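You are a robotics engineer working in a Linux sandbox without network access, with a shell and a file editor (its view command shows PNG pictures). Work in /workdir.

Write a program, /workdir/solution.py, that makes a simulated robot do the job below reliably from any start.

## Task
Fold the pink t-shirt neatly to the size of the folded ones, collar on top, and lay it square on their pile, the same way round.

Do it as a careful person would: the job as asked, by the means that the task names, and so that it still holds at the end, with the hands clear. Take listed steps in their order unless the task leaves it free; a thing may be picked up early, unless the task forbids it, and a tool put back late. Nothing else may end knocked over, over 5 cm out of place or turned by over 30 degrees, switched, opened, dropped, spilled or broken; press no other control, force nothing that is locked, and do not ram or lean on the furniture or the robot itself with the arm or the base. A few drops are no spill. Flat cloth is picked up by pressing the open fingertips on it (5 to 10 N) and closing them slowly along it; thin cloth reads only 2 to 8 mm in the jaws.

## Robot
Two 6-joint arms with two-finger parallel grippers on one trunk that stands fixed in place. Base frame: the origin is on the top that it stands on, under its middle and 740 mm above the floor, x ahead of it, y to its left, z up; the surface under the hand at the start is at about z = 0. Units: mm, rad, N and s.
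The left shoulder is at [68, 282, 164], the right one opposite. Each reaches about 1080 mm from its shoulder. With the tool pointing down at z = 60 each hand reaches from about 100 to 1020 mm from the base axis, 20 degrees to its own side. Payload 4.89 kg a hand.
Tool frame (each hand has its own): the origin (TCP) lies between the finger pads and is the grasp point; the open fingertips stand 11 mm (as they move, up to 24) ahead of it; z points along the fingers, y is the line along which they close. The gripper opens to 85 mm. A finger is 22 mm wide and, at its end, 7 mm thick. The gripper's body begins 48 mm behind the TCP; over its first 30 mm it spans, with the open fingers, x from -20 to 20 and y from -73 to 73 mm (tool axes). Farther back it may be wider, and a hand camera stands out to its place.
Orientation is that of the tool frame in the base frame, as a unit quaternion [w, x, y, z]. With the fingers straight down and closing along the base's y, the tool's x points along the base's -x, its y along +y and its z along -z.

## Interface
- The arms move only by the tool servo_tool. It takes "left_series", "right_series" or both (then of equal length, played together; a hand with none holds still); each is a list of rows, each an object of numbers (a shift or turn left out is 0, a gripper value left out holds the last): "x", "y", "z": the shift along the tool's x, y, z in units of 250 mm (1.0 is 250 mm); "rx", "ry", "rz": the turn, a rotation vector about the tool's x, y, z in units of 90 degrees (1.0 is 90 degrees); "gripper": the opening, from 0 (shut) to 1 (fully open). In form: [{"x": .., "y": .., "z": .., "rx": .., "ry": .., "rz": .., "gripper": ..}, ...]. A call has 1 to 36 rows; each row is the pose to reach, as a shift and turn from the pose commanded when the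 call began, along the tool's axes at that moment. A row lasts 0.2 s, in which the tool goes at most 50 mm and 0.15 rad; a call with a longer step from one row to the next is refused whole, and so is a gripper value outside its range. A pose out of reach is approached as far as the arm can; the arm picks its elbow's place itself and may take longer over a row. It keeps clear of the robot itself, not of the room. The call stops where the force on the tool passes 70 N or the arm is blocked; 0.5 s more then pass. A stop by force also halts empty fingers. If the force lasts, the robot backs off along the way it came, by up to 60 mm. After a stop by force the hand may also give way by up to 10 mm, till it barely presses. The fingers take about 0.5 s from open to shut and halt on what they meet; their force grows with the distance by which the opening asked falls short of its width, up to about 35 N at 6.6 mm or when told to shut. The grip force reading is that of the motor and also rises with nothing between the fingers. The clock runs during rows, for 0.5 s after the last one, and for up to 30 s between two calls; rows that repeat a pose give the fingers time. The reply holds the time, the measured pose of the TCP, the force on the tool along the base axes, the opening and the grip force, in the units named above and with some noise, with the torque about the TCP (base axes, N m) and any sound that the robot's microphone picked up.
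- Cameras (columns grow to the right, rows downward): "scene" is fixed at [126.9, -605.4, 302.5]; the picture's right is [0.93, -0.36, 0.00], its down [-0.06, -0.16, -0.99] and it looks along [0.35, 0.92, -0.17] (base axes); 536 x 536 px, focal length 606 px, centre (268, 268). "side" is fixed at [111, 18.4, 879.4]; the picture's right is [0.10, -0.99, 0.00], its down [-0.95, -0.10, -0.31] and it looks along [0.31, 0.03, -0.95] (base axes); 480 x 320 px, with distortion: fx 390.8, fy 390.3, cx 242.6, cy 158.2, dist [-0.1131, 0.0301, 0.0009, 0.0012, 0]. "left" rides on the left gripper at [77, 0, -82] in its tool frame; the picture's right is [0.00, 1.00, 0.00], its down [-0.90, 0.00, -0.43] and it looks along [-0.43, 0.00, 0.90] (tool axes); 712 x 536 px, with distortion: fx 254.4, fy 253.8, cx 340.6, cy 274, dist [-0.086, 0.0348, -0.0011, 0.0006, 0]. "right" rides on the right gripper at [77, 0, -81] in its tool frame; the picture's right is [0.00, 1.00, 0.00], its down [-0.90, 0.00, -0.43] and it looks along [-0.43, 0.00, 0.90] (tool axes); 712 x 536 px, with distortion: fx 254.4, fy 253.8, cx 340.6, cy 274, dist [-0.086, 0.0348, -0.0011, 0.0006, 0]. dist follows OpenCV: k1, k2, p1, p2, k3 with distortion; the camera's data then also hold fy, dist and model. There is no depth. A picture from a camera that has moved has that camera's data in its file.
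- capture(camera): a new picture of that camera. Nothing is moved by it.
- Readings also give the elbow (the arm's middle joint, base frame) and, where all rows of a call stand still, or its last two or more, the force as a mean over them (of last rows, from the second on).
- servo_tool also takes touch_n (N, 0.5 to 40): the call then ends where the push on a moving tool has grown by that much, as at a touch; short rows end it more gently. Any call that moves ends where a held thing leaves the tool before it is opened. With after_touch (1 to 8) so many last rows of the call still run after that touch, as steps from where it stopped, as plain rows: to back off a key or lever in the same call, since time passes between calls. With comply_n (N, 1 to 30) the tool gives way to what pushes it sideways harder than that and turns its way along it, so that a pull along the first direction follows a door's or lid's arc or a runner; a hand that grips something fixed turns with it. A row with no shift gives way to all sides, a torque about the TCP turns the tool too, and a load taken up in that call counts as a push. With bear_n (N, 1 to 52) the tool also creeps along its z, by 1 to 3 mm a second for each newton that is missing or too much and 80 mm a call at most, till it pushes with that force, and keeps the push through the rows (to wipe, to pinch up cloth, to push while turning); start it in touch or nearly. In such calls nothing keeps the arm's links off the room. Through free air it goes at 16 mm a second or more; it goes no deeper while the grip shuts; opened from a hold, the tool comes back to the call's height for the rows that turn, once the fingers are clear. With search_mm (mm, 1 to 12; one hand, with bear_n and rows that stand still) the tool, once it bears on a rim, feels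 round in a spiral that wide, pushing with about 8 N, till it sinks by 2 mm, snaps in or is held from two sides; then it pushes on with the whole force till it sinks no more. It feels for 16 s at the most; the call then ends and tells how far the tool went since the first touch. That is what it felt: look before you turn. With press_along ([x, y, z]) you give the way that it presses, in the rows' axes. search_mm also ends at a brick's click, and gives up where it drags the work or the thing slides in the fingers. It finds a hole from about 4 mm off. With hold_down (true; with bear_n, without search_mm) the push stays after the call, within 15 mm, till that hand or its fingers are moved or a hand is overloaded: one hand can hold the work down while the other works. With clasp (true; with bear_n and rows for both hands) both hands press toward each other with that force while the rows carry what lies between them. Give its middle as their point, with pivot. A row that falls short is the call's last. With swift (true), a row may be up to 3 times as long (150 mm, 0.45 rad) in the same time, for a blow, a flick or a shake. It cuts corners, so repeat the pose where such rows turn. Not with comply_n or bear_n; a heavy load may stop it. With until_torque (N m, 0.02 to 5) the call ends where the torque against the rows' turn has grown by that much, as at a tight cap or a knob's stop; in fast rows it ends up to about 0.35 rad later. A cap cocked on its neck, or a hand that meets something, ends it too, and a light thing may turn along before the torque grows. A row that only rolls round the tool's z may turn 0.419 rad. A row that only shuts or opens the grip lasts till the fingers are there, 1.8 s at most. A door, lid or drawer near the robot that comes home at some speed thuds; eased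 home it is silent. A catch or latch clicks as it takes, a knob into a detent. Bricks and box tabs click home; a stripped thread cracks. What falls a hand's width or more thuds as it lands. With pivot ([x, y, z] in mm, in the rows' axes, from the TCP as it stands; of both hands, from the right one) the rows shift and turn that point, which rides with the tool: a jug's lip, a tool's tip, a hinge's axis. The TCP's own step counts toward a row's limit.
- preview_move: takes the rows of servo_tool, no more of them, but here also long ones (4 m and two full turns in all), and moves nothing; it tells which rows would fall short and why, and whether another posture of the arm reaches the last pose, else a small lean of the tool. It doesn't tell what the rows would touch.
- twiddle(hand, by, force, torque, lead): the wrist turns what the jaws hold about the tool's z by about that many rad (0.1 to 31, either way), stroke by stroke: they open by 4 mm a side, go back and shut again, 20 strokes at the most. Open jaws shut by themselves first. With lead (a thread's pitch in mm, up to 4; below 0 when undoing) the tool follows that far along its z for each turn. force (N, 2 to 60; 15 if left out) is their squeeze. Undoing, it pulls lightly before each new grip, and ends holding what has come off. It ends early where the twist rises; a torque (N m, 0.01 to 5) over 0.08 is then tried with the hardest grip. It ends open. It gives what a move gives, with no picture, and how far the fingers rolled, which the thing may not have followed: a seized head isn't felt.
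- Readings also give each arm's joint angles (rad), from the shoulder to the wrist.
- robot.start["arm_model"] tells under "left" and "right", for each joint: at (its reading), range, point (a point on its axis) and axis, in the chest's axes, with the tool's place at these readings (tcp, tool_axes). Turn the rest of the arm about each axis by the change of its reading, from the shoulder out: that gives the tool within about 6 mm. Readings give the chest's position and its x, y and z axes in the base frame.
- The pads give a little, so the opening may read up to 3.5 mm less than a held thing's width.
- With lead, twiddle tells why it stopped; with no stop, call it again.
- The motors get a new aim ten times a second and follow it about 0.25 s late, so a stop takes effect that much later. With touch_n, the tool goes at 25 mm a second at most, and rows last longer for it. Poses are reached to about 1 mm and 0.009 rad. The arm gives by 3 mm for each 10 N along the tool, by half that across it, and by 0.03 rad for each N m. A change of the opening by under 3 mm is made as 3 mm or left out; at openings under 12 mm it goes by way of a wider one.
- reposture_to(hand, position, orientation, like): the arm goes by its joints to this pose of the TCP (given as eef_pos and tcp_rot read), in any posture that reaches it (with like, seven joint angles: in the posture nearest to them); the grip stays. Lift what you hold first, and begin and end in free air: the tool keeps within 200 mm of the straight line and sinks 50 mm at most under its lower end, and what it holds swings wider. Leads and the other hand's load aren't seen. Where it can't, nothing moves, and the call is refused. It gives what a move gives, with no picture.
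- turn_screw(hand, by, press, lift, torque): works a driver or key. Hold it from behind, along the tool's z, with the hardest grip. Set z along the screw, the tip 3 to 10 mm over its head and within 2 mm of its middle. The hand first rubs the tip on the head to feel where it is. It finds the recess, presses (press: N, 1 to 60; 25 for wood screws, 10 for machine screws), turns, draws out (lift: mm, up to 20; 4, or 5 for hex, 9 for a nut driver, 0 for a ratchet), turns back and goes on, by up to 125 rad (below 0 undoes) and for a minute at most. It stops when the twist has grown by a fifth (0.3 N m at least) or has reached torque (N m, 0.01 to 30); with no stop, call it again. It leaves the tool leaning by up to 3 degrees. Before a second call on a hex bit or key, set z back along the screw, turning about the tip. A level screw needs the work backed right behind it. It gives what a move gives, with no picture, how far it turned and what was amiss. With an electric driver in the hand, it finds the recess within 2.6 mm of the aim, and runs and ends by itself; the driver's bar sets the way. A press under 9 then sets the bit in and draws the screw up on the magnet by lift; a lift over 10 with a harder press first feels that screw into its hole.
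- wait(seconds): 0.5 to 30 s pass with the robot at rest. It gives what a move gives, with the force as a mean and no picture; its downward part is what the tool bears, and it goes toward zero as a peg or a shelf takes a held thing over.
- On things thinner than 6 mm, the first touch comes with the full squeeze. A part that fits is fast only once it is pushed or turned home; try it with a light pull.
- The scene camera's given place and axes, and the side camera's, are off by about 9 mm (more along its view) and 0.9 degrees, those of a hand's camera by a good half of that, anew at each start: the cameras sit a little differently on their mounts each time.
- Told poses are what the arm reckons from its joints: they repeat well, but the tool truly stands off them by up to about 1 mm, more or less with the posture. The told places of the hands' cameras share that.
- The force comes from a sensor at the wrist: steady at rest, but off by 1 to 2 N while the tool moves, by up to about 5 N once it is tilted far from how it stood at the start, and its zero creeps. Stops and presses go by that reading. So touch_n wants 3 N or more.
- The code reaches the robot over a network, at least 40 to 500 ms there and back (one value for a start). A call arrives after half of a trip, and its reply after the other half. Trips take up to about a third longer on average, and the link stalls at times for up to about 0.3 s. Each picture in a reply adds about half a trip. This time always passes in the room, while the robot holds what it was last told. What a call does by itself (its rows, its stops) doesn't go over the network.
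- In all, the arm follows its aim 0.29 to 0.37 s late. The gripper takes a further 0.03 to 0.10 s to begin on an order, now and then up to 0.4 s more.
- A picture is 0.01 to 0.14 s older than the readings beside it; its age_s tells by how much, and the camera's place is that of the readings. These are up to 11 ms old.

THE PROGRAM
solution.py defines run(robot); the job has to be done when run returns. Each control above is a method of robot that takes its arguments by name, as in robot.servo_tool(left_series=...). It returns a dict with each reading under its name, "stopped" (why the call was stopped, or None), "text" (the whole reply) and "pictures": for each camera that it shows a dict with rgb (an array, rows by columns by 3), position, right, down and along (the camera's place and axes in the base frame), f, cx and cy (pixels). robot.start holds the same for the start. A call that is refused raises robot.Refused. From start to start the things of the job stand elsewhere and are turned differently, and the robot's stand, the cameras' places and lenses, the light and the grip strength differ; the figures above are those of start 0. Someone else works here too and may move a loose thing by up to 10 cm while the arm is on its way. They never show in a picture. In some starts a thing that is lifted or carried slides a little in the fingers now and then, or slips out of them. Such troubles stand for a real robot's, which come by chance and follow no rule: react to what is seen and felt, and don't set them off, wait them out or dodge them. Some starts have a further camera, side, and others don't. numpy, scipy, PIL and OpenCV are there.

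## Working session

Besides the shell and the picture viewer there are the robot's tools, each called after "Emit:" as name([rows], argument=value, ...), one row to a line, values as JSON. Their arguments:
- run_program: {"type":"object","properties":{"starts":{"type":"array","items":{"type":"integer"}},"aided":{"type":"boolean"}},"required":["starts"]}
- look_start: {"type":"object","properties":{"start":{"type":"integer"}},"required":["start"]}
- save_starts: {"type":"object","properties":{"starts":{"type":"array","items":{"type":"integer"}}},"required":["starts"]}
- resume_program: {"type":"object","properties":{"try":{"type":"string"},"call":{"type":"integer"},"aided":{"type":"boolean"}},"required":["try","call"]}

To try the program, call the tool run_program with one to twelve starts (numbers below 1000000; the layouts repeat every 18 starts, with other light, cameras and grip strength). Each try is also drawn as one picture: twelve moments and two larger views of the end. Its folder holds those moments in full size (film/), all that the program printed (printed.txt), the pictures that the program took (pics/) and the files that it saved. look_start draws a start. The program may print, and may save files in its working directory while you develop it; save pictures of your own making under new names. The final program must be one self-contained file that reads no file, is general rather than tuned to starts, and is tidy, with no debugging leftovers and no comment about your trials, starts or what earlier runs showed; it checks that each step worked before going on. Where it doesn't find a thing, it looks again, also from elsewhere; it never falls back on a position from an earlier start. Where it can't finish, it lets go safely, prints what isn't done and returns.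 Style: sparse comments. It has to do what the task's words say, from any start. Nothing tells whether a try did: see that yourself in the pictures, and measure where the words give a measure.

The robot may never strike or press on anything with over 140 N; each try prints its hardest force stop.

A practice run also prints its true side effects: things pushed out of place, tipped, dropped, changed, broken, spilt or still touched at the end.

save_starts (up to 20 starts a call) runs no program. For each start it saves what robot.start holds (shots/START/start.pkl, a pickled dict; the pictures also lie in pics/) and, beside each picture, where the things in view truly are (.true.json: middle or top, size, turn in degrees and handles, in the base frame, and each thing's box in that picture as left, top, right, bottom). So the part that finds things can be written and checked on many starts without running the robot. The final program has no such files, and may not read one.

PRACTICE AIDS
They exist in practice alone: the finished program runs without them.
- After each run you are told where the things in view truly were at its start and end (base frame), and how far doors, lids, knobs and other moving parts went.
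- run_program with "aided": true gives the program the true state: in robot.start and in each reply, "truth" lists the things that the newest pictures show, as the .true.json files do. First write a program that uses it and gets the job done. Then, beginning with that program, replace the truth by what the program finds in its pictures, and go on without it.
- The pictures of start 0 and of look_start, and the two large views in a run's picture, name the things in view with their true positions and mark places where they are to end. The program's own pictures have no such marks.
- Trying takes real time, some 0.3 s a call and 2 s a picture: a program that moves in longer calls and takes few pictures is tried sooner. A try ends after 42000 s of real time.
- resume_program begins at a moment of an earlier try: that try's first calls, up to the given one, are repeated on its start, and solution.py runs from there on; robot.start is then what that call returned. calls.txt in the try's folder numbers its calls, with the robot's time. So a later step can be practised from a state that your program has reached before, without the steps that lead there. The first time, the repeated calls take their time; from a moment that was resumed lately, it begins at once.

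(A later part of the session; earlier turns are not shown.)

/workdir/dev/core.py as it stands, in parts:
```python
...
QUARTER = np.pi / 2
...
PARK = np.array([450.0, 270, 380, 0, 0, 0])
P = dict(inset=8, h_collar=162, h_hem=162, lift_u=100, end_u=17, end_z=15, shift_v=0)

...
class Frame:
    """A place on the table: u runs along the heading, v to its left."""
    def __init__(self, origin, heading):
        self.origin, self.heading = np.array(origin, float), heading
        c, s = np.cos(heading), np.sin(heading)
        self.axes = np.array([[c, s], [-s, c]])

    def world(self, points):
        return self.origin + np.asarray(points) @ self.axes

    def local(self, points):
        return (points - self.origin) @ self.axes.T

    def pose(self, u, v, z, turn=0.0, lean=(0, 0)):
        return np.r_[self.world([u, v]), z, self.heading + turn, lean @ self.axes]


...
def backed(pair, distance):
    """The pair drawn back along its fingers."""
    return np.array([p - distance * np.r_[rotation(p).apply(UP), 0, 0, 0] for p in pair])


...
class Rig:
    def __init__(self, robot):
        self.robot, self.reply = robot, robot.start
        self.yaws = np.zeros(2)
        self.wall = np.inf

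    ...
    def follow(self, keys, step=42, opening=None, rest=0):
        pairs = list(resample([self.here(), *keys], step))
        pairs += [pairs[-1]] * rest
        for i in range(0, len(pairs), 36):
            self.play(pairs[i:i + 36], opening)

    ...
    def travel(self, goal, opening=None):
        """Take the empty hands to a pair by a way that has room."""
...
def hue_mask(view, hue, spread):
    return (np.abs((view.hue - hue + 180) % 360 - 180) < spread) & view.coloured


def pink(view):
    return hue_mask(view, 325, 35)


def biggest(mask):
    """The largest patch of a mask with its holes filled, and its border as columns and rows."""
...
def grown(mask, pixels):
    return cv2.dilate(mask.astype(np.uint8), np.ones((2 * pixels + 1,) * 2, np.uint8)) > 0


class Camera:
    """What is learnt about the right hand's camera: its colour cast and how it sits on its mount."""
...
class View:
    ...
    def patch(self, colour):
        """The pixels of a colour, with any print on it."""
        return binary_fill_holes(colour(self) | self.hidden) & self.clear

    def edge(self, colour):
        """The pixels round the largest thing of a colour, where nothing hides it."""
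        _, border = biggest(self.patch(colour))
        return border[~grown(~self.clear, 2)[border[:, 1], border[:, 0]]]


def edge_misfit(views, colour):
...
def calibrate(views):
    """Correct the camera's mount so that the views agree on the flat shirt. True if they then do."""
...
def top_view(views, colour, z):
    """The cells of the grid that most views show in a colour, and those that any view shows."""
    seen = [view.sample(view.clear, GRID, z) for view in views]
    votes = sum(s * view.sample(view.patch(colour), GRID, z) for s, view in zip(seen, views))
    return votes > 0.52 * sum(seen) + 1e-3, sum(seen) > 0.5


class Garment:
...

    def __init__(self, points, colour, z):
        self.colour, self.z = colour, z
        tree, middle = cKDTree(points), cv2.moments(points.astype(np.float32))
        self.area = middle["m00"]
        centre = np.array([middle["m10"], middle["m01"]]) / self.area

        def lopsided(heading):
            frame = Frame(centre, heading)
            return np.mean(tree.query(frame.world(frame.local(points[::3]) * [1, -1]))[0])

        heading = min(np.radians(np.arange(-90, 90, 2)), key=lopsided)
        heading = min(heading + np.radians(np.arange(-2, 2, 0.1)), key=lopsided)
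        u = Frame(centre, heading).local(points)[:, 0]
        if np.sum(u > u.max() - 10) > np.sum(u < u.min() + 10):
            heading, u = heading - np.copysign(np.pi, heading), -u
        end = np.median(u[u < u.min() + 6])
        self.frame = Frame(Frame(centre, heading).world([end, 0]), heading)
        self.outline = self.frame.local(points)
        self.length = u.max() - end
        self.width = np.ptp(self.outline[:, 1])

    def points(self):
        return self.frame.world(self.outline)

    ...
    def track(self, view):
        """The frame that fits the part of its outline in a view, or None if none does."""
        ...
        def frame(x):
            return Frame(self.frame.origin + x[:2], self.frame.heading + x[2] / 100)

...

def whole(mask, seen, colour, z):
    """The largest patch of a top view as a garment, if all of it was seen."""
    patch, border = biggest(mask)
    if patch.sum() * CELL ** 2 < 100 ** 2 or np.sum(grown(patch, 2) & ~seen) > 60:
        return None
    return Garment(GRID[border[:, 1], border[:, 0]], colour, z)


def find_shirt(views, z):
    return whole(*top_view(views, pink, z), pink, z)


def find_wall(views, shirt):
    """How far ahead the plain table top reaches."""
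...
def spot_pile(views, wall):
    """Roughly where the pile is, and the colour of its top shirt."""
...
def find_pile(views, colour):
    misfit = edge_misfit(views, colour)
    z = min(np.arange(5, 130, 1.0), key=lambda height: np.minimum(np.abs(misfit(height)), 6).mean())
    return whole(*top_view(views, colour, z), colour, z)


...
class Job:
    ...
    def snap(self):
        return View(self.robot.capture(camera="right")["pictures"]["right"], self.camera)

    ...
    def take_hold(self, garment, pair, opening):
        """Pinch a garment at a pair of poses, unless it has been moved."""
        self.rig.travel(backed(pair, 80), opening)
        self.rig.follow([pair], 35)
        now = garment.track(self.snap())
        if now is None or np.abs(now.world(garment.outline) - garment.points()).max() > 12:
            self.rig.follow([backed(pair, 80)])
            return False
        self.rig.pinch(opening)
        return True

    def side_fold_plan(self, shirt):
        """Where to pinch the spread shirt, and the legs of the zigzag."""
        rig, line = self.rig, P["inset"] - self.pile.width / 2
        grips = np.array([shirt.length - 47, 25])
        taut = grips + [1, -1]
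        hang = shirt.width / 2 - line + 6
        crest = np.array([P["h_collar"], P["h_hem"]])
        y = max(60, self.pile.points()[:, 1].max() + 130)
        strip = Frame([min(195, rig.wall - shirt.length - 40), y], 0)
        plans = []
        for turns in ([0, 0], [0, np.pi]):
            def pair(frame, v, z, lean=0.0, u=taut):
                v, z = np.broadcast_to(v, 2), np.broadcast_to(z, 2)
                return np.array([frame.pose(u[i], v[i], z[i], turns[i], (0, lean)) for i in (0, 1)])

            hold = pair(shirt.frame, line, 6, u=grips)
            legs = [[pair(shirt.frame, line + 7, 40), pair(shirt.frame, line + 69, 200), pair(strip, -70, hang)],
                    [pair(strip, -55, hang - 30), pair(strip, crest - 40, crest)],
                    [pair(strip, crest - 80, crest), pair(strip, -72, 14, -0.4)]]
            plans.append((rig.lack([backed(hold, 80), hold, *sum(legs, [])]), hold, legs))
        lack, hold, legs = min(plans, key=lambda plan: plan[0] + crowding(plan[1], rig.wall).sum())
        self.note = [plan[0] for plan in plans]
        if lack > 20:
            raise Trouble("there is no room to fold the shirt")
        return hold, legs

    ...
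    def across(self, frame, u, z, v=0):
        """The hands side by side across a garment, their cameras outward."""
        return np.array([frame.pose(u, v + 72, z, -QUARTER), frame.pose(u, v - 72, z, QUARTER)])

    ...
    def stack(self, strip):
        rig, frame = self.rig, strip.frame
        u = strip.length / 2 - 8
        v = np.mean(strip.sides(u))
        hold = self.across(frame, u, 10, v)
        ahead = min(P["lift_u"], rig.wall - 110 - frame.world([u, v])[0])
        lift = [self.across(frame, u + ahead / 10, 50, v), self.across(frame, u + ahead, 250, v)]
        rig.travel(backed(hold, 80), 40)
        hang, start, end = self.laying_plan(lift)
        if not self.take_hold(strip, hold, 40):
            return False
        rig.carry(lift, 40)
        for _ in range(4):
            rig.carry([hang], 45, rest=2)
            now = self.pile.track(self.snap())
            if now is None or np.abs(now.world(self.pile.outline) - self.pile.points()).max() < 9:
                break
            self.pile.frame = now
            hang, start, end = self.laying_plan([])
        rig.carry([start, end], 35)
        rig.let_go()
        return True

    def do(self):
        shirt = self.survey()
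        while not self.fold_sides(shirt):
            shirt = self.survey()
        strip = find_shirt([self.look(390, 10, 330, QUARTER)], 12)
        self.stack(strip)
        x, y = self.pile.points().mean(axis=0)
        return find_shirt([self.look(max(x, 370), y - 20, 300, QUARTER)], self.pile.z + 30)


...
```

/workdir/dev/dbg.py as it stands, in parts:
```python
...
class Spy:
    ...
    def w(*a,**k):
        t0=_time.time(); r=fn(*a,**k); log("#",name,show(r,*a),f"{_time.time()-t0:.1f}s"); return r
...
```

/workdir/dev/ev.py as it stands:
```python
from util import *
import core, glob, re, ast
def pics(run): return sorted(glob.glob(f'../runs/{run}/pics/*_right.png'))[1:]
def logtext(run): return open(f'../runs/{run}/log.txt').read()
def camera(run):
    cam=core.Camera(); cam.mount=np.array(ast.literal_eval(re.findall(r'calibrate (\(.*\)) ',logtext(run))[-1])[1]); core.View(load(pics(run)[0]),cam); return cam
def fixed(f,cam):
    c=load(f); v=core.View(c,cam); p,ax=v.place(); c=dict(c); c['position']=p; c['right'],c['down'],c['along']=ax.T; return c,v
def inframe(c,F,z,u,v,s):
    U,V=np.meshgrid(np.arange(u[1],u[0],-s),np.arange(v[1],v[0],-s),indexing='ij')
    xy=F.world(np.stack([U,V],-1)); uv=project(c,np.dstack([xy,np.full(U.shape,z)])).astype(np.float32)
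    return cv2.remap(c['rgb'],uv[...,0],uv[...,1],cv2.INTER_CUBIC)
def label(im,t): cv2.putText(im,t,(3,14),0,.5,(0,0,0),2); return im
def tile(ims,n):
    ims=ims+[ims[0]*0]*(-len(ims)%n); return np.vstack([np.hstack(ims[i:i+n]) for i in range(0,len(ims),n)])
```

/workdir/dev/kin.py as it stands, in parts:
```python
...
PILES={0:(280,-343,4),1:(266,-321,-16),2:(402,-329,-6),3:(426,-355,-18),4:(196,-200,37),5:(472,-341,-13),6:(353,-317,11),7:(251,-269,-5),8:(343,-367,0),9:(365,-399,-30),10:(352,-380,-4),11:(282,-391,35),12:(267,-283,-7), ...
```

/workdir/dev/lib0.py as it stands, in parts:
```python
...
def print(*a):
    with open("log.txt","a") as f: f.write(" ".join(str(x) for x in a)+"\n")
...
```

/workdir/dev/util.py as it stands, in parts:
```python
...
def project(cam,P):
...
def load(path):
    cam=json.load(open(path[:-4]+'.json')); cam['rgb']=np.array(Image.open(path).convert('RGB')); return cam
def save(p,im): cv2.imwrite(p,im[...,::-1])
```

Emit:
run_program(starts=[11,9,15,3,1,5,0,17,4,13,16,7], aided=true)

```text
start 11: the program ran to its end; ended at 117 s after 54 calls; force stops 0; side effects: none; picture: runs/009_start11/film.png
truly, at the start (base frame, mm): pink t-shirt middle [449.0, 14.0, 2.0], its own corners (two of the hem, then the upper outer ends) [[251.0, 174.0, 2.0], [237.0, -127.0, 2.0], [539.0, -221.0, 3.0], [560.0, 239.0, 3.0]], the middle of its top edge [629.0, 6.0, 2.0], 100% lying open
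truly, at the end (base frame, mm): pink t-shirt middle [282.0, -400.0, 53.0], its own corners (two of the hem, then the upper outer ends) [[320.0, -323.0, 46.0], [387.0, -415.0, 42.0], [310.0, -342.0, 55.0], [323.0, -392.0, 50.0]], the middle of its top edge [365.0, -341.0, 42.0], 31% lying open; folded t-shirt middle [282.0, -391.0, 30.0], turned -55.0 degrees; folded t-shirt middle [289.0, -396.0, 10.0], turned -58.0 degrees

start 9: the program ran to its end; ended at 108 s after 55 calls; force stops 0; side effects: none; picture: runs/009_start9/film.png
truly, at the start (base frame, mm): pink t-shirt middle [278.0, 34.0, 2.0], its own corners (two of the hem, then the upper outer ends) [[52.0, 150.0, 2.0], [99.0, -147.0, 2.0], [414.0, -178.0, 3.0], [341.0, 277.0, 3.0]], the middle of its top edge [456.0, 62.0, 2.0], 100% lying open; folded t-shirt middle [365.0, -399.0, 30.0], turned -120.0 degrees; folded t-shirt middle [361.0, -405.0, 10.0], turned -123.0 degrees
truly, at the end (base frame, mm): pink t-shirt middle [360.0, -398.0, 54.0], its own corners (two of the hem, then the upper outer ends) [[456.0, -393.0, 49.0], [383.0, -480.0, 57.0], [420.0, -386.0, 64.0], [392.0, -430.0, 52.0]], the middle of its top edge [447.0, -445.0, 42.0], 30% lying open; folded t-shirt middle [365.0, -399.0, 30.0], turned -120.0 degrees; folded t-shirt middle [361.0, -405.0, 10.0], turned -123.0 degrees

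start 15: the program ran to its end; ended at 112 s after 54 calls; force stops 0; side effects: none; picture: runs/009_start15/film.png
truly, at the start (base frame, mm): pink t-shirt middle [347.0, 38.0, 2.0], its own corners (two of the hem, then the upper outer ends) [[141.0, 188.0, 2.0], [142.0, -113.0, 2.0], [448.0, -192.0, 3.0], [447.0, 268.0, 3.0]], the middle of its top edge [527.0, 39.0, 2.0], 100% lying open; folded t-shirt middle [310.0, -401.0, 30.0], turned -90.0 degrees
truly, at the end (base frame, mm): pink t-shirt middle [305.0, -398.0, 54.0], its own corners (two of the hem, then the upper outer ends) [[390.0, -320.0, 49.0], [389.0, -470.0, 42.0], [349.0, -350.0, 65.0], [338.0, -409.0, 51.0]], the middle of its top edge [403.0, -383.0, 42.0], 30% lying open; folded t-shirt middle [309.0, -400.0, 30.0], turned -90.0 degrees; folded t-shirt middle [316.0, -407.0, 10.0], turned -92.0 degrees

start 3: the program ran to its end; ended at 104 s after 54 calls; force stops 0; side effects: none; picture: runs/009_start3/film.png
truly, at the start (base frame, mm): pink t-shirt middle [465.0, 20.0, 2.0], its own corners (two of the hem, then the upper outer ends) [[225.0, 103.0, 2.0], [315.0, -184.0, 2.0], [630.0, -169.0, 3.0], [493.0, 270.0, 3.0]], the middle of its top edge [638.0, 74.0, 2.0], 100% lying open; folded t-shirt middle [426.0, -355.0, 30.0], turned -108.0 degrees; folded t-shirt middle [426.0, -364.0, 10.0], turned -110.0 degrees
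truly, at the end (base frame, mm): pink t-shirt middle [419.0, -361.0, 54.0], its own corners (two of the hem, then the upper outer ends) [[512.0, -332.0, 50.0], [449.0, -459.0, 35.0], [495.0, -382.0, 42.0], [444.0, -373.0, 49.0]], the middle of its top edge [517.0, -381.0, 42.0], 31% lying open; folded t-shirt middle [426.0, -355.0, 30.0], turned -108.0 degrees; folded t-shirt middle [426.0, -364.0, 10.0], turned -110.0 degrees

start 1: the program ran to its end; ended at 131 s after 54 calls; force stops 0; side effects: none; picture: runs/009_start1/film.png
truly, at the start (base frame, mm): pink t-shirt middle [388.0, 73.0, 2.0], its own corners (two of the hem, then the upper outer ends) [[144.0, 142.0, 2.0], [249.0, -140.0, 3.0], [563.0, -108.0, 3.0], [403.0, 323.0, 3.0]], the middle of its top edge [557.0, 135.0, 2.0], 100% lying open; folded t-shirt middle [266.0, -321.0, 30.0], turned -106.0 degrees; folded t-shirt middle [267.0, -330.0, 10.0], turned -108.0 degrees
truly, at the end (base frame, mm): pink t-shirt middle [260.0, -321.0, 55.0], its own corners (two of the hem, then the upper outer ends) [[365.0, -287.0, 54.0], [308.0, -380.0, 56.0], [326.0, -320.0, 58.0], [286.0, -337.0, 45.0]], the middle of its top edge [351.0, -343.0, 45.0], 28% lying open; folded t-shirt middle [266.0, -321.0, 30.0], turned -106.0 degrees; folded t-shirt middle [267.0, -330.0, 10.0], turned -108.0 degrees

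start 5: the program ran to its end; ended at 107 s after 54 calls; force stops 0; side effects: none; picture: runs/009_start5/film.png
truly, at the start (base frame, mm): pink t-shirt middle [423.0, 42.0, 2.0], its own corners (two of the hem, then the upper outer ends) [[218.0, 192.0, 2.0], [218.0, -109.0, 2.0], [524.0, -188.0, 3.0], [523.0, 272.0, 3.0]], the middle of its top edge [603.0, 42.0, 2.0], 100% lying open; folded t-shirt middle [472.0, -341.0, 30.0], turned -103.0 degrees; folded t-shirt middle [474.0, -349.0, 10.0], turned -105.0 degrees
truly, at the end (base frame, mm): pink t-shirt middle [470.0, -344.0, 52.0], its own corners (two of the hem, then the upper outer ends) [[557.0, -331.0, 46.0], [520.0, -435.0, 47.0], [528.0, -320.0, 58.0], [520.0, -354.0, 47.0]], the middle of its top edge [568.0, -364.0, 41.0], 31% lying open; folded t-shirt middle [472.0, -341.0, 30.0], turned -103.0 degrees; folded t-shirt middle [474.0, -349.0, 10.0], turned -105.0 degrees

start 0: the program ran to its end; ended at 109 s after 54 calls; force stops 0; side effects: none; picture: runs/009_start0/film.png
truly, at the start (base frame, mm): pink t-shirt middle [378.0, 42.0, 2.0], its own corners (two of the hem, then the upper outer ends) [[150.0, 155.0, 2.0], [201.0, -141.0, 2.0], [516.0, -168.0, 3.0], [438.0, 286.0, 3.0]], the middle of its top edge [555.0, 72.0, 2.0], 100% lying open; folded t-shirt middle [280.0, -343.0, 30.0], turned -86.0 degrees; folded t-shirt middle [287.0, -348.0, 10.0], turned -88.0 degrees
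truly, at the end (base frame, mm): pink t-shirt middle [276.0, -338.0, 52.0], its own corners (two of the hem, then the upper outer ends) [[333.0, -235.0, 12.0], [342.0, -385.0, 54.0], [326.0, -305.0, 58.0], [332.0, -329.0, 46.0]], the middle of its top edge [371.0, -325.0, 42.0], 32% lying open; folded t-shirt middle [280.0, -343.0, 30.0], turned -86.0 degrees; folded t-shirt middle [287.0, -348.0, 10.0], turned -88.0 degrees

start 17: the program ran to its end; ended at 114 s after 54 calls; force stops 0; side effects: none; picture: runs/009_start17/film.png
truly, at the start (base frame, mm): pink t-shirt middle [369.0, 83.0, 2.0], its own corners (two of the hem, then the upper outer ends) [[160.0, 229.0, 2.0], [168.0, -72.0, 3.0], [475.0, -144.0, 3.0], [464.0, 316.0, 3.0]], the middle of its top edge [549.0, 88.0, 2.0], 100% lying open; folded t-shirt middle [382.0, -413.0, 30.0], turned -54.0 degrees; folded t-shirt middle [389.0, -419.0, 10.0], turned -57.0 degrees
truly, at the end (base frame, mm): pink t-shirt middle [380.0, -416.0, 53.0], its own corners (two of the hem, then the upper outer ends) [[401.0, -335.0, 61.0], [464.0, -419.0, 52.0], [426.0, -360.0, 54.0], [423.0, -393.0, 49.0]], the middle of its top edge [456.0, -350.0, 42.0], 31% lying open; folded t-shirt middle [382.0, -414.0, 30.0], turned -54.0 degrees; folded t-shirt middle [389.0, -419.0, 10.0], turned -57.0 degrees

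start 4: the simulator could not run this start; take another

start 13: the program ran to its end; ended at 81 s after 48 calls; force stops 0; side effects: none; picture: runs/009_start13/film.png
truly, at the start (base frame, mm): pink t-shirt middle [315.0, 98.0, 2.0], its own corners (two of the hem, then the upper outer ends) [[162.0, 300.0, 2.0], [77.0, 11.0, 2.0], [347.0, -152.0, 3.0], [477.0, 290.0, 3.0]], the middle of its top edge [488.0, 47.0, 2.0], 100% lying open
truly, at the end (base frame, mm): pink t-shirt middle [397.0, 54.0, 7.0], its own corners (two of the hem, then the upper outer ends) [[193.0, 100.0, 2.0], [196.0, 32.0, 1.0], [500.0, 116.0, 9.0], [493.0, 8.0, 1.0]], the middle of its top edge [574.0, 47.0, 2.0], 54% lying open; folded t-shirt middle [258.0, -242.0, 30.0], turned -112.0 degrees; folded t-shirt middle [258.0, -251.0, 10.0], turned -114.0 degrees

start 16: the program ran to its end; ended at 103 s after 54 calls; force stops 0; side effects: none; picture: runs/009_start16/film.png
truly, at the start (base frame, mm): pink t-shirt middle [350.0, 109.0, 2.0], its own corners (two of the hem, then the upper outer ends) [[166.0, 285.0, 2.0], [127.0, -13.0, 2.0], [420.0, -132.0, 3.0], [480.0, 324.0, 3.0]], the middle of its top edge [528.0, 86.0, 2.0], 100% lying open; folded t-shirt middle [326.0, -349.0, 30.0], turned -75.0 degrees
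truly, at the end (base frame, mm): pink t-shirt middle [324.0, -351.0, 54.0], its own corners (two of the hem, then the upper outer ends) [[370.0, -283.0, 47.0], [420.0, -403.0, 42.0], [356.0, -303.0, 68.0], [380.0, -336.0, 53.0]], the middle of its top edge [421.0, -324.0, 42.0], 31% lying open; folded t-shirt middle [326.0, -349.0, 30.0], turned -75.0 degrees; folded t-shirt middle [334.0, -350.0, 10.0], turned -78.0 degrees

start 7: the program ran to its end; ended at 104 s after 54 calls; force stops 0; side effects: none; picture: runs/009_start7/film.png
truly, at the start (base frame, mm): pink t-shirt middle [421.0, 142.0, 2.0], its own corners (two of the hem, then the upper outer ends) [[257.0, 337.0, 2.0], [186.0, 44.0, 3.0], [464.0, -106.0, 3.0], [573.0, 342.0, 3.0]], the middle of its top edge [596.0, 99.0, 2.0], 100% lying open
truly, at the end (base frame, mm): pink t-shirt middle [249.0, -272.0, 55.0], its own corners (two of the hem, then the upper outer ends) [[312.0, -219.0, 55.0], [314.0, -334.0, 49.0], [299.0, -238.0, 64.0], [291.0, -292.0, 50.0]], the middle of its top edge [352.0, -281.0, 41.0], 30% lying open; folded t-shirt middle [251.0, -269.0, 30.0], turned -95.0 degrees; folded t-shirt middle [255.0, -277.0, 10.0], turned -97.0 degrees
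```

```bash
cd /workdir/dev; cat > res.py <<'E'
import sys
from ev import *
from kin import PILES
n=sys.argv[1]; runs=[r.split('/')[-1] for r in sorted(glob.glob(f'../runs/{n}_start*'),key=lambda r:int(r.split('start')[-1]))]
ims=[]; obl=[]
for run in runs:
    try: L=logtext(run)
    except Exception: continue
    s=int(run.split('start')[-1]); x,y,a=PILES[s%18]; F=core.Frame([x,y],np.radians(a))
    var=re.findall(r'# variant \d+ (\w+)',L); var=var[0] if var else ''
    pk=re.findall(r'# truth packet corners (.*) own (.*) neck (.*) top (.*)',L); st=re.findall(r'# truth strip corners (.*) own',L)
    print(s,var,'strip',st[0] if st else '', '\n    packet',*(pk[0] if pk else []))
    ps=pics(run); k=int(sys.argv[2]) if len(sys.argv)>2 else -3
    c,v=fixed(ps[k],camera(run)); sc=.75
    im=inframe(c,F,58,(-125,125),(-125,125),sc)
    cv2.rectangle(im,(int(35/sc),int(25.5/sc)),(int(215/sc),int(224.5/sc)),(0,0,255),1)
    ims.append(label(im,f'{s} {var}'))
    c,v=fixed(ps[-1],camera(run)); p=project(c,[x,y,45]).astype(int); im=np.pad(c['rgb'],((200,200),(200,200),(0,0)))[p[1]+200-120:p[1]+200+120,p[0]+200-167:p[0]+200+167]
    obl.append(label(np.ascontiguousarray(im),f'{s} {var}'))
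save('../view/a.png',tile(ims,4)); save('../view/b.png',tile(obl,4))
E
python res.py 009; grep -E "track" ../runs/009_start*/log.txt | cut -c 9-80 | awk '{printf "%s | ", $0} END {print ""}' | sed 's/log.txt:# track//g; s/0\.[0-9]s//g'
```

```text
0 D strip [[376, 77], [1, 87], [9, -89], [378, -82]] 
    packet [[165, 111], [3, 83], [3, -84], [178, -92]] [[156, 104], [154, -46], [144, 35], [148, 11]] [188, 12] 76.0
1 C strip [[393, 50], [-3, 78], [1, -81], [369, -80]] 
    packet [[4, 77], [3, -75], [167, -98], [176, 89]] [[181, 62], [152, -43], [152, 19], [119, -8]] [183, 4] 78.0
3 B strip [[395, 54], [-2, 89], [5, -89], [374, -79]] 
    packet [[7, 84], [6, -83], [177, -110], [186, 77]] [[171, 51], [149, -90], [170, -2], [118, -9]] [190, 5] 77.0
4 E strip [[162, -178], [168, 190], [3, 189], [2, -190]] 
    packet
5 C strip [[377, 65], [-4, 80], [1, -86], [371, -83]] 
    packet [[9, 84], [6, -83], [184, -94], [167, 97]] [[175, 30], [162, -80], [144, 34], [144, -1]] [193, 0] 73.0
7 F strip [[366, 83], [-3, 84], [3, -87], [372, -82]] 
    packet [[7, 84], [3, -81], [190, -88], [181, 92]] [[150, 57], [161, -57], [139, 37], [135, -17]] [195, -2] 79.0
9 A strip [[365, 81], [-4, 81], [0, -83], [369, -85]] 
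    packet [[7, 82], [4, -87], [179, -94], [175, 94]] [[171, 52], [151, -60], [136, 40], [134, -12]] [189, 2] 75.0
11 A strip [[366, 82], [-3, 83], [-2, -83], [368, -83]] 
    packet [[177, 89], [1, 82], [4, -84], [178, -100]] [[162, 37], [165, -77], [143, 27], [125, -22]] [189, -4] 74.0
13 E strip [[366, 77], [-3, 88], [1, -87], [372, -79]] 
    packet [[241, 461], [-107, 339], [-41, 177], [303, 318]] [[-92, 295], [-65, 233], [187, 423], [221, 319]] [282, 385] 21.0
15 B strip [[392, 51], [-3, 87], [6, -92], [376, -78]] 
    packet [[180, 86], [6, 82], [11, -85], [188, -78]] [[174, 81], [174, -69], [134, 51], [122, -8]] [188, 18] 81.0
16 F strip [[365, 83], [-3, 84], [1, -86], [370, -82]] 
    packet [[171, 102], [7, 82], [11, -86], [189, -86]] [[153, 54], [171, -75], [135, 38], [149, 0]] [192, 1] 79.0
17 D strip [[367, 81], [-2, 80], [1, -86], [370, -84]] 
    packet [[171, 99], [6, 79], [6, -84], [185, -98]] [[155, 53], [158, -51], [161, 19], [140, -7]] [191, 9] 78.0
009_start0/ ([-0.8, -0.7], -0.3)  | 009_start0/ ([-5.9, -2.2], -0.7)  | 009_start0/ None  | 009_start1/ ([-0.1, -0.5], -0.2)  | 009_start1/ ([1.0, -1.5], -0.8)  | 009_start1/ None  | 009_start11/ ([-2.3, -0.8], -0.2)  | 009_start11/ ([-2.0, -4.6], -0.1)  | 009_start11/ None  | 009_start13/ ([-0.7, 0.4], -0.0)  | 009_start13/ ([-12.1, -5.3], 0.0)  | 009_start15/ ([-1.4, 0.8], 0.1)  | 009_start15/ ([-0.8, -3.2], -0.4)  | 009_start15/ None  | 009_start16/ ([-0.4, 0.1], -0.2)  | 009_start16/ ([-1.1, -3.3], -0.2)  | 009_start16/ None  | 009_start17/ ([-1.3, 1.3], 0.2)  | 009_start17/ ([-2.6, -3.0], -0.5)  | 009_start17/ ([-0.7, -1.4], 0.1)  | 009_start3/ ([-0.8, -2.1], -0.2)  | 009_start3/ ([-2.3, -3.3], -0.4)  | 009_start3/ None  | 009_start4/ ([-0.8, -0.2], -0.1)  | 009_start4/ ([-3.8, 2.6], -2.0)  | 009_start5/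 ([-1.3, -1.2], -0.4)  | 009_start5/ ([-3.1, -3.1], -0.4)  | 009_start5/ None  | 009_start7/ ([-1.2, 1.3], -0.1)  | 009_start7/ ([-5.0, -4.1], -0.1)  | 009_start7/ None  | 009_start9/ ([-3.2, 0.1], 0.0)  | 009_start9/ ([-5.4, -4.8], -0.2)  | 009_start9/ None  | Traceback (most recent call last):
  File "/workdir/dev/res.py", line 20, in <module>
    save('../view/a.png',tile(ims,4)); save('../view/b.png',tile(obl,4))
                                                            ~~~~^^^^^^^
  File "/workdir/dev/ev.py", line 15, in tile
    ims=ims+[ims[0]*0]*(-len(ims)%n); return np.vstack([np.hstack(ims[i:i+n]) for i in range(0,len(ims),n)])
                                                        ~~~~~~~~~^^^^^^^^^^^^
    return _nx.concatenate(arrs, 1, dtype=dtype, casting=casting)
           ~~~~~~~~~~~~~~~^^^^^^^^^^^^^^^^^^^^^^^^^^^^^^^^^^^^^^^
ValueError: all the input array dimensions except for the concatenation axis must match exactly, but along dimension 0, the array at index 0 has size 240 and the array at index 3 has size 217
```

View /workdir/view/a.png

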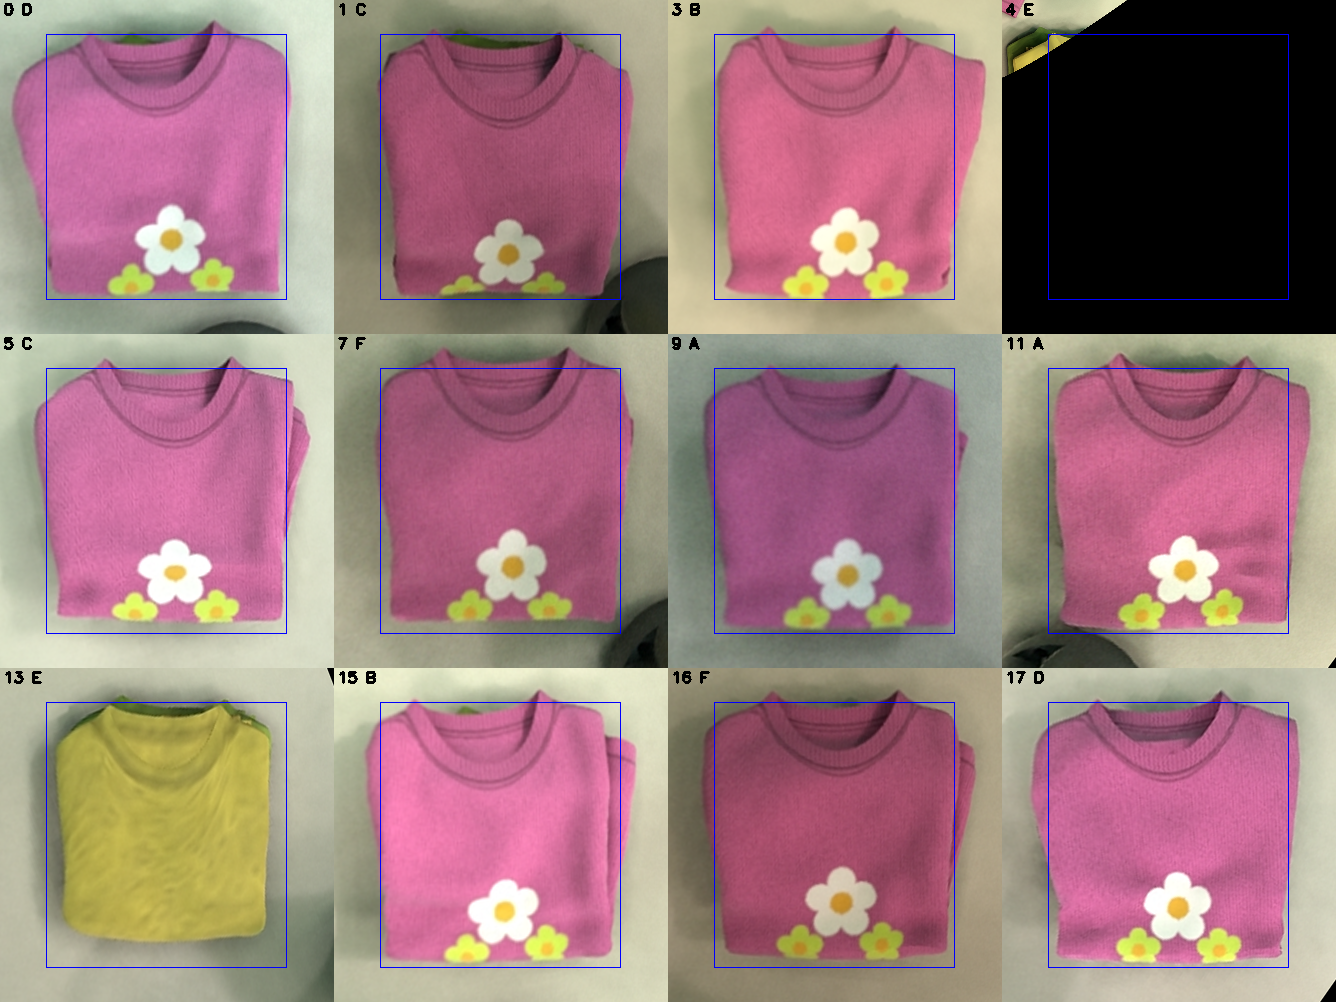

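```bash
cd /workdir/dev; sed -i "s/p=project(c,\[x,y,45\]).astype(int)/p=np.clip(project(c,[x,y,45]).astype(int),0,535)/" res.py; tail -12 ../runs/009_start4/log.txt | cut -c1-200; ls ../runs/009_start4 ../runs/009_start4/pics; cat > t11.py <<'E'
from ev import *
ims=[]
for run,k in (('009_start4',7),('009_start4',8),('009_start13',8),('009_start0',9),('009_start16',9),('009_start9',9)):
    c,v=fixed(pics(run)[k],camera(run)); im=c['rgb'].copy()
    e=v.edge(core.pink if k<9 else (lambda v:core.hue_mask(v,58,14))); im[e[:,1],e[:,0]]=(0,255,0); im[~v.clear]//=2
    ims.append(label(cv2.resize(im,(531,400)),run))
save('../view/a.png',tile(ims,3))
E
python t11.py
```

```text
28 servo_tool 8  t 56.8 real 63  ([545, -56, 119], [-3, -2, 0], 20.5, 0) ([218, -57, 120], [0, 1, 0], 19.7, 0)
30 servo_tool 20  t 61.7 real 11  ([451, 269, 406], [0, 0, -1], 85.3, 0) ([392, 88, 353], [0, 1, 0], 85.3, 0)
31 capture right
# find_shirt ({'o': [385.9, -25.5], 'mid': [385.9, 57.8], 'deg': 90.0, 'L': 166.5, 'W': 390.0, 'z': 12.0}, [(20, -199.0, 190.0), (100, -191.0, 187.0)]) 0.1s
# truth strip corners [[162, -178], [168, 190], [3, 189], [2, -190]] own [[121, 189], [57, 192], [142, -115], [46, -105]] neck [67, -189] top 23.0
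33 servo_tool 19  t 66.6 real 10  ([314, 49, 113], [0, 0, 0], 40.0, 0) ([457, 50, 114], [0, 0, 0], 40.0, 0)
# laying_plan (36, 0, [[-0.94, 0.0, 0.0], [2.2, 0.0, 0.0]], [[-0.94, -0.0, 0.29], [2.2, -0.16, 0.27]]) 4.4s
36 servo_tool 3  t 69.4 real 3  ([313, 50, 114], [0, 1, -1], 40.0, 0) ([457, 50, 115], [0, 1, 0], 40.0, 0)
37 servo_tool 4  t 70.9 real 20  ([314, 50, 34], [0, 0, 0], 40.0, 0) ([457, 50, 34], [-1, 0, 1], 40.0, 0)
38 capture right
# track ([-3.8, 2.6], -2.0) 0.0s
39 servo_tool 4 7 t 72.6 real 88  ([314, 50, 26], [0, 1, 4], 40.5, 0) ([458, 50, 29], [-2, 0, 6], 40.5, 0)
../runs/009_start4:
log.txt
pics
printed.txt
solution.py

../runs/009_start4/pics:
000_left.json
000_left.png
000_right.json
000_right.png
000_scene.json
000_scene.png
000_side.json
000_side.png
004_right.json
004_right.png
007_right.json
007_right.png
011_right.json
011_right.png
014_right.json
014_right.png
018_right.json
018_right.png
022_right.json
022_right.png
027_right.json
027_right.png
039_right.json
039_right.png
048_right.json
048_right.png
```

View /workdir/view/a.png

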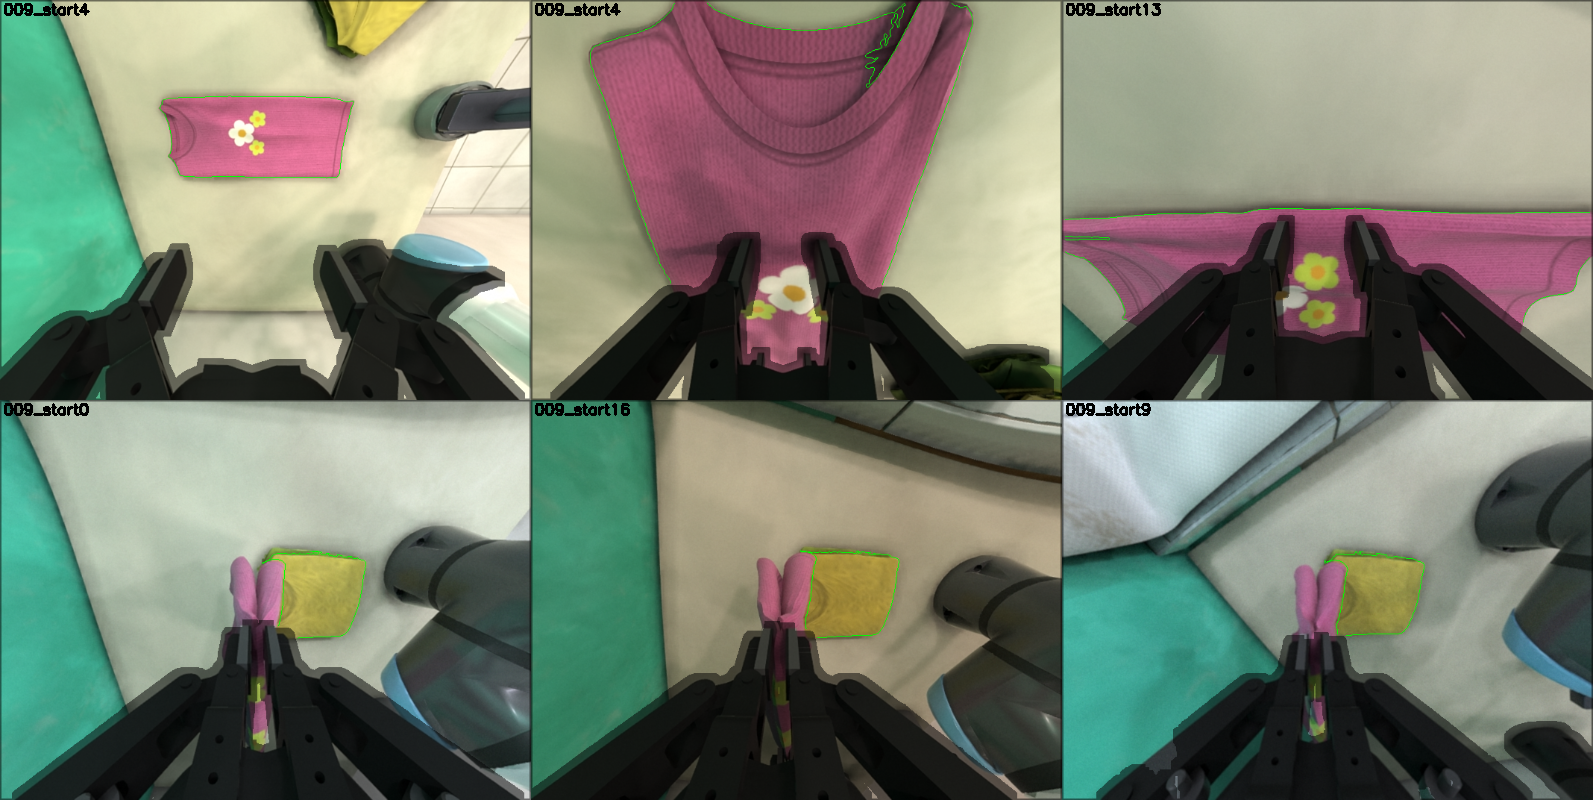

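```bash
cd /workdir/dev; python - <<'E'
s=open('core.py').read()
# hiding by the shirt itself
s=s.replace('''        _, border = biggest(self.patch(colour))
        return border[~grown(~self.clear, 2)[border[:, 1], border[:, 0]]]
''','''        _, border = biggest(self.patch(colour))
        doubtful = grown(~self.clear, 2) | grown(pink(self), 5) & (colour is not pink)
        return border[~doubtful[border[:, 1], border[:, 0]]]
''')
s=s.replace("def __init__(self, points, colour, z):","def __init__(self, points, colour, z, expected=None):")
s=s.replace('''        heading = min(np.radians(np.arange(-90, 90, 2)), key=lopsided)
        heading = min(heading + np.radians(np.arange(-2, 2, 0.1)), key=lopsided)
        u = Frame(centre, heading).local(points)[:, 0]
        if np.sum(u > u.max() - 10) > np.sum(u < u.min() + 10):''','''        turns = np.arange(-90, 90, 2) if expected is None else np.arange(-30, 30, 2)
        heading = min((expected or 0) + np.radians(turns), key=lopsided)
        heading = min(heading + np.radians(np.arange(-2, 2, 0.1)), key=lopsided)
        u = Frame(centre, heading).local(points)[:, 0]
        if expected is None and np.sum(u > u.max() - 10) > np.sum(u < u.min() + 10):''')
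s=s.replace("def whole(mask, seen, colour, z):","def whole(mask, seen, colour, z, expected=None):").replace("border[:, 0]], colour, z)","border[:, 0]], colour, z, expected)")
s=s.replace("""def find_shirt(views, z):
    return whole(*top_view(views, pink, z), pink, z)""","""def find_shirt(views, z, expected=None):
    return whole(*top_view(views, pink, z), pink, z, expected)""")
s=s.replace("QUARTER)], 12)","QUARTER)], 12, 0.0)").replace("self.pile.z + 30)","self.pile.z + 25, self.pile.frame.heading)")
s=s.replace('''        self.rig.travel(backed(pair, 80), opening)
        self.rig.follow([pair], 35)
        now = garment.track(self.snap())
        if now is None or np.abs(now.world(garment.outline) - garment.points()).max() > 12:
            self.rig.follow([backed(pair, 80)])
            return False
''','''        self.rig.travel(backed(pair, 60), opening)
        now = garment.track(self.snap())
        if now is None or np.abs(now.world(garment.outline) - garment.points()).max() > 25:
            return False
        self.rig.follow([pair], 30)
''')
s=s.replace('''        return np.array([frame.pose(u, v + 72, z, -QUARTER), frame.pose(u, v - 72, z, QUARTER)])''','''        splay = max(0, 69 - P["v2"]) / 150
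        return np.array([frame.pose(u + side * P["skew"], v + side * P["v2"], z, -side * QUARTER, (0, side * splay)) for side in (1, -1)])''')
s=s.replace("shift_v=0)","shift_v=0, v2=72, skew=0, touch=-70, op2=40)").replace("pair(strip, -70, hang)",'pair(strip, P["touch"], hang)').replace("pair(strip, -55, hang - 30)",'pair(strip, P["touch"] + 15, hang - 30)')
s=s.replace("rig.travel(backed(hold, 80), 40)",'rig.travel(backed(hold, 60), P["op2"])').replace("take_hold(strip, hold, 40)",'take_hold(strip, hold, P["op2"])')
open('core.py','w').write(s)
s=open('res.py').read()
s=s.replace("""    print(s,var,'strip',st[0] if st else '', '\\n    packet',*(pk[0] if pk else []))
""","")
s=s.replace("""    im=inframe""","""    g=core.find_shirt([v],55,F.heading); pw=re.findall(r'servo_tool 8 \\d+ .*\\], ([\\d.]+), \\d+\\) .*\\], ([\\d.]+), \\d+\\)',L)
    sw=re.findall(r'# find_shirt .*\\[\\(20, (.*?)\\), \\(100.*\\(170, (.*?)\\), \\(250.*\\(340, (.*?)\\)',L); sw=[round(-np.subtract(*eval(t))) for t in sw[-1]] if sw else ''
    if g and pk:
        q=F.local(g.points()); w=lambda u:(lambda t:(round(t.min()),round(t.max())))(q[abs(q[:,0]-u)<8,1]) if (abs(q[:,0]-u)<8).any() else None
        print(s,var,'strip',sw,'grips',*['/'.join(p) for p in pw],'| u',round(q[:,0].min()),round(q[:,0].max()),'v',round(q[:,1].min()),round(q[:,1].max()),'W',round(np.ptp(q[:,1])),'near',w(-75),'mid',w(0),'fill',round(g.area/np.prod(np.ptp(q,axis=0)),3),'neck',pk[0][2],'top',pk[0][3],'hem',[p[1] for p in eval(pk[0][1])[:2]])
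    else: print(s,var,'no packet')
    im=inframe""")
open('res.py','w').write(s)
E
python res.py 009
cat > t12.py <<'E'
from ev import *
for s in (0,16,9,1,3,11,17,15):
    run=f'009_start{s}'; cam=core.Camera(); V=[core.View(load(f),cam) for f in pics(run)[:10]]
    ok=core.calibrate(V[:4]); sh=core.find_shirt(V[:3],3); wall=core.find_wall(V[:3],sh); c,col=core.spot_pile(V[:3],wall); pl=core.find_pile(V[4:6],col)
    d=lambda g,v:(lambda f:f and round(float(np.abs(f.world(g.outline)-g.points()).max()),1))(g.track(v))
    print(s,d(pl,V[9]),round(pl.area/pl.length/pl.width,3),end=' | ')
E
python t12.py
```

```text
0 D strip [179, 167, 162] grips 3.2/3.5 8.4/8.9 | u -97 107 v -93 116 W 209 near (-84, 90) mid (-90, 109) fill 0.742 neck [188, 12] top 76.0 hem [104, -46]
1 C strip [157, 159, 152] grips 3.0/3.4 4.2/8.0 | u -99 102 v -100 93 W 193 near (-82, 81) mid (-95, 86) fill 0.763 neck [183, 4] top 78.0 hem [62, -43]
3 B strip [177, 168, 150] grips 3.3/3.6 8.4/8.7 | u -97 106 v -113 89 W 202 near (-87, 79) mid (-102, 87) fill 0.746 neck [190, 5] top 77.0 hem [51, -90]
4 E no packet
5 C strip [166, 165, 157] grips 3.2/3.2 6.4/7.5 | u -91 107 v -107 99 W 206 near (-87, 82) mid (-96, 92) fill 0.746 neck [193, 0] top 73.0 hem [30, -80]
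7 F strip [170, 169, 162] grips 3.2/3.6 7.9/7.2 | u -92 113 v -100 95 W 195 near (-86, 84) mid (-94, 92) fill 0.774 neck [195, -2] top 79.0 hem [57, -57]
9 A strip [163, 168, 163] grips 3.2/3.7 8.7/8.5 | u -97 101 v -99 98 W 197 near (-90, 82) mid (-92, 93) fill 0.76 neck [189, 2] top 75.0 hem [52, -60]
11 A strip [166, 168, 161] grips 3.1/4.4 4.8/8.2 | u -97 110 v -105 87 W 193 near (-90, 81) mid (-98, 86) fill 0.762 neck [189, -4] top 74.0 hem [37, -77]
13 E no packet
15 B strip [177, 168, 151] grips 3.2/3.6 6.0/6.0 | u -96 108 v -100 102 W 202 near (-84, 88) mid (-96, 96) fill 0.752 neck [188, 18] top 81.0 hem [81, -69]
16 F strip [171, 169, 164] grips 3.2/3.5 8.0/8.5 | u -93 108 v -105 100 W 205 near (-85, 85) mid (-97, 97) fill 0.75 neck [192, 1] top 79.0 hem [54, -75]
17 D strip [165, 168, 160] grips 3.1/3.5 8.6/5.9 | u -95 107 v -98 104 W 202 near (-86, 84) mid (-93, 99) fill 0.754 neck [191, 9] top 78.0 hem [53, -51]
0 1.8 0.906 | 16 2.1 0.905 | 9 4.4 0.899 | 1 1.1 0.897 | 3 3.9 0.9 | 11 1.6 0.903 | 17 1.5 0.902 | 15 1.4 0.915 | 
```

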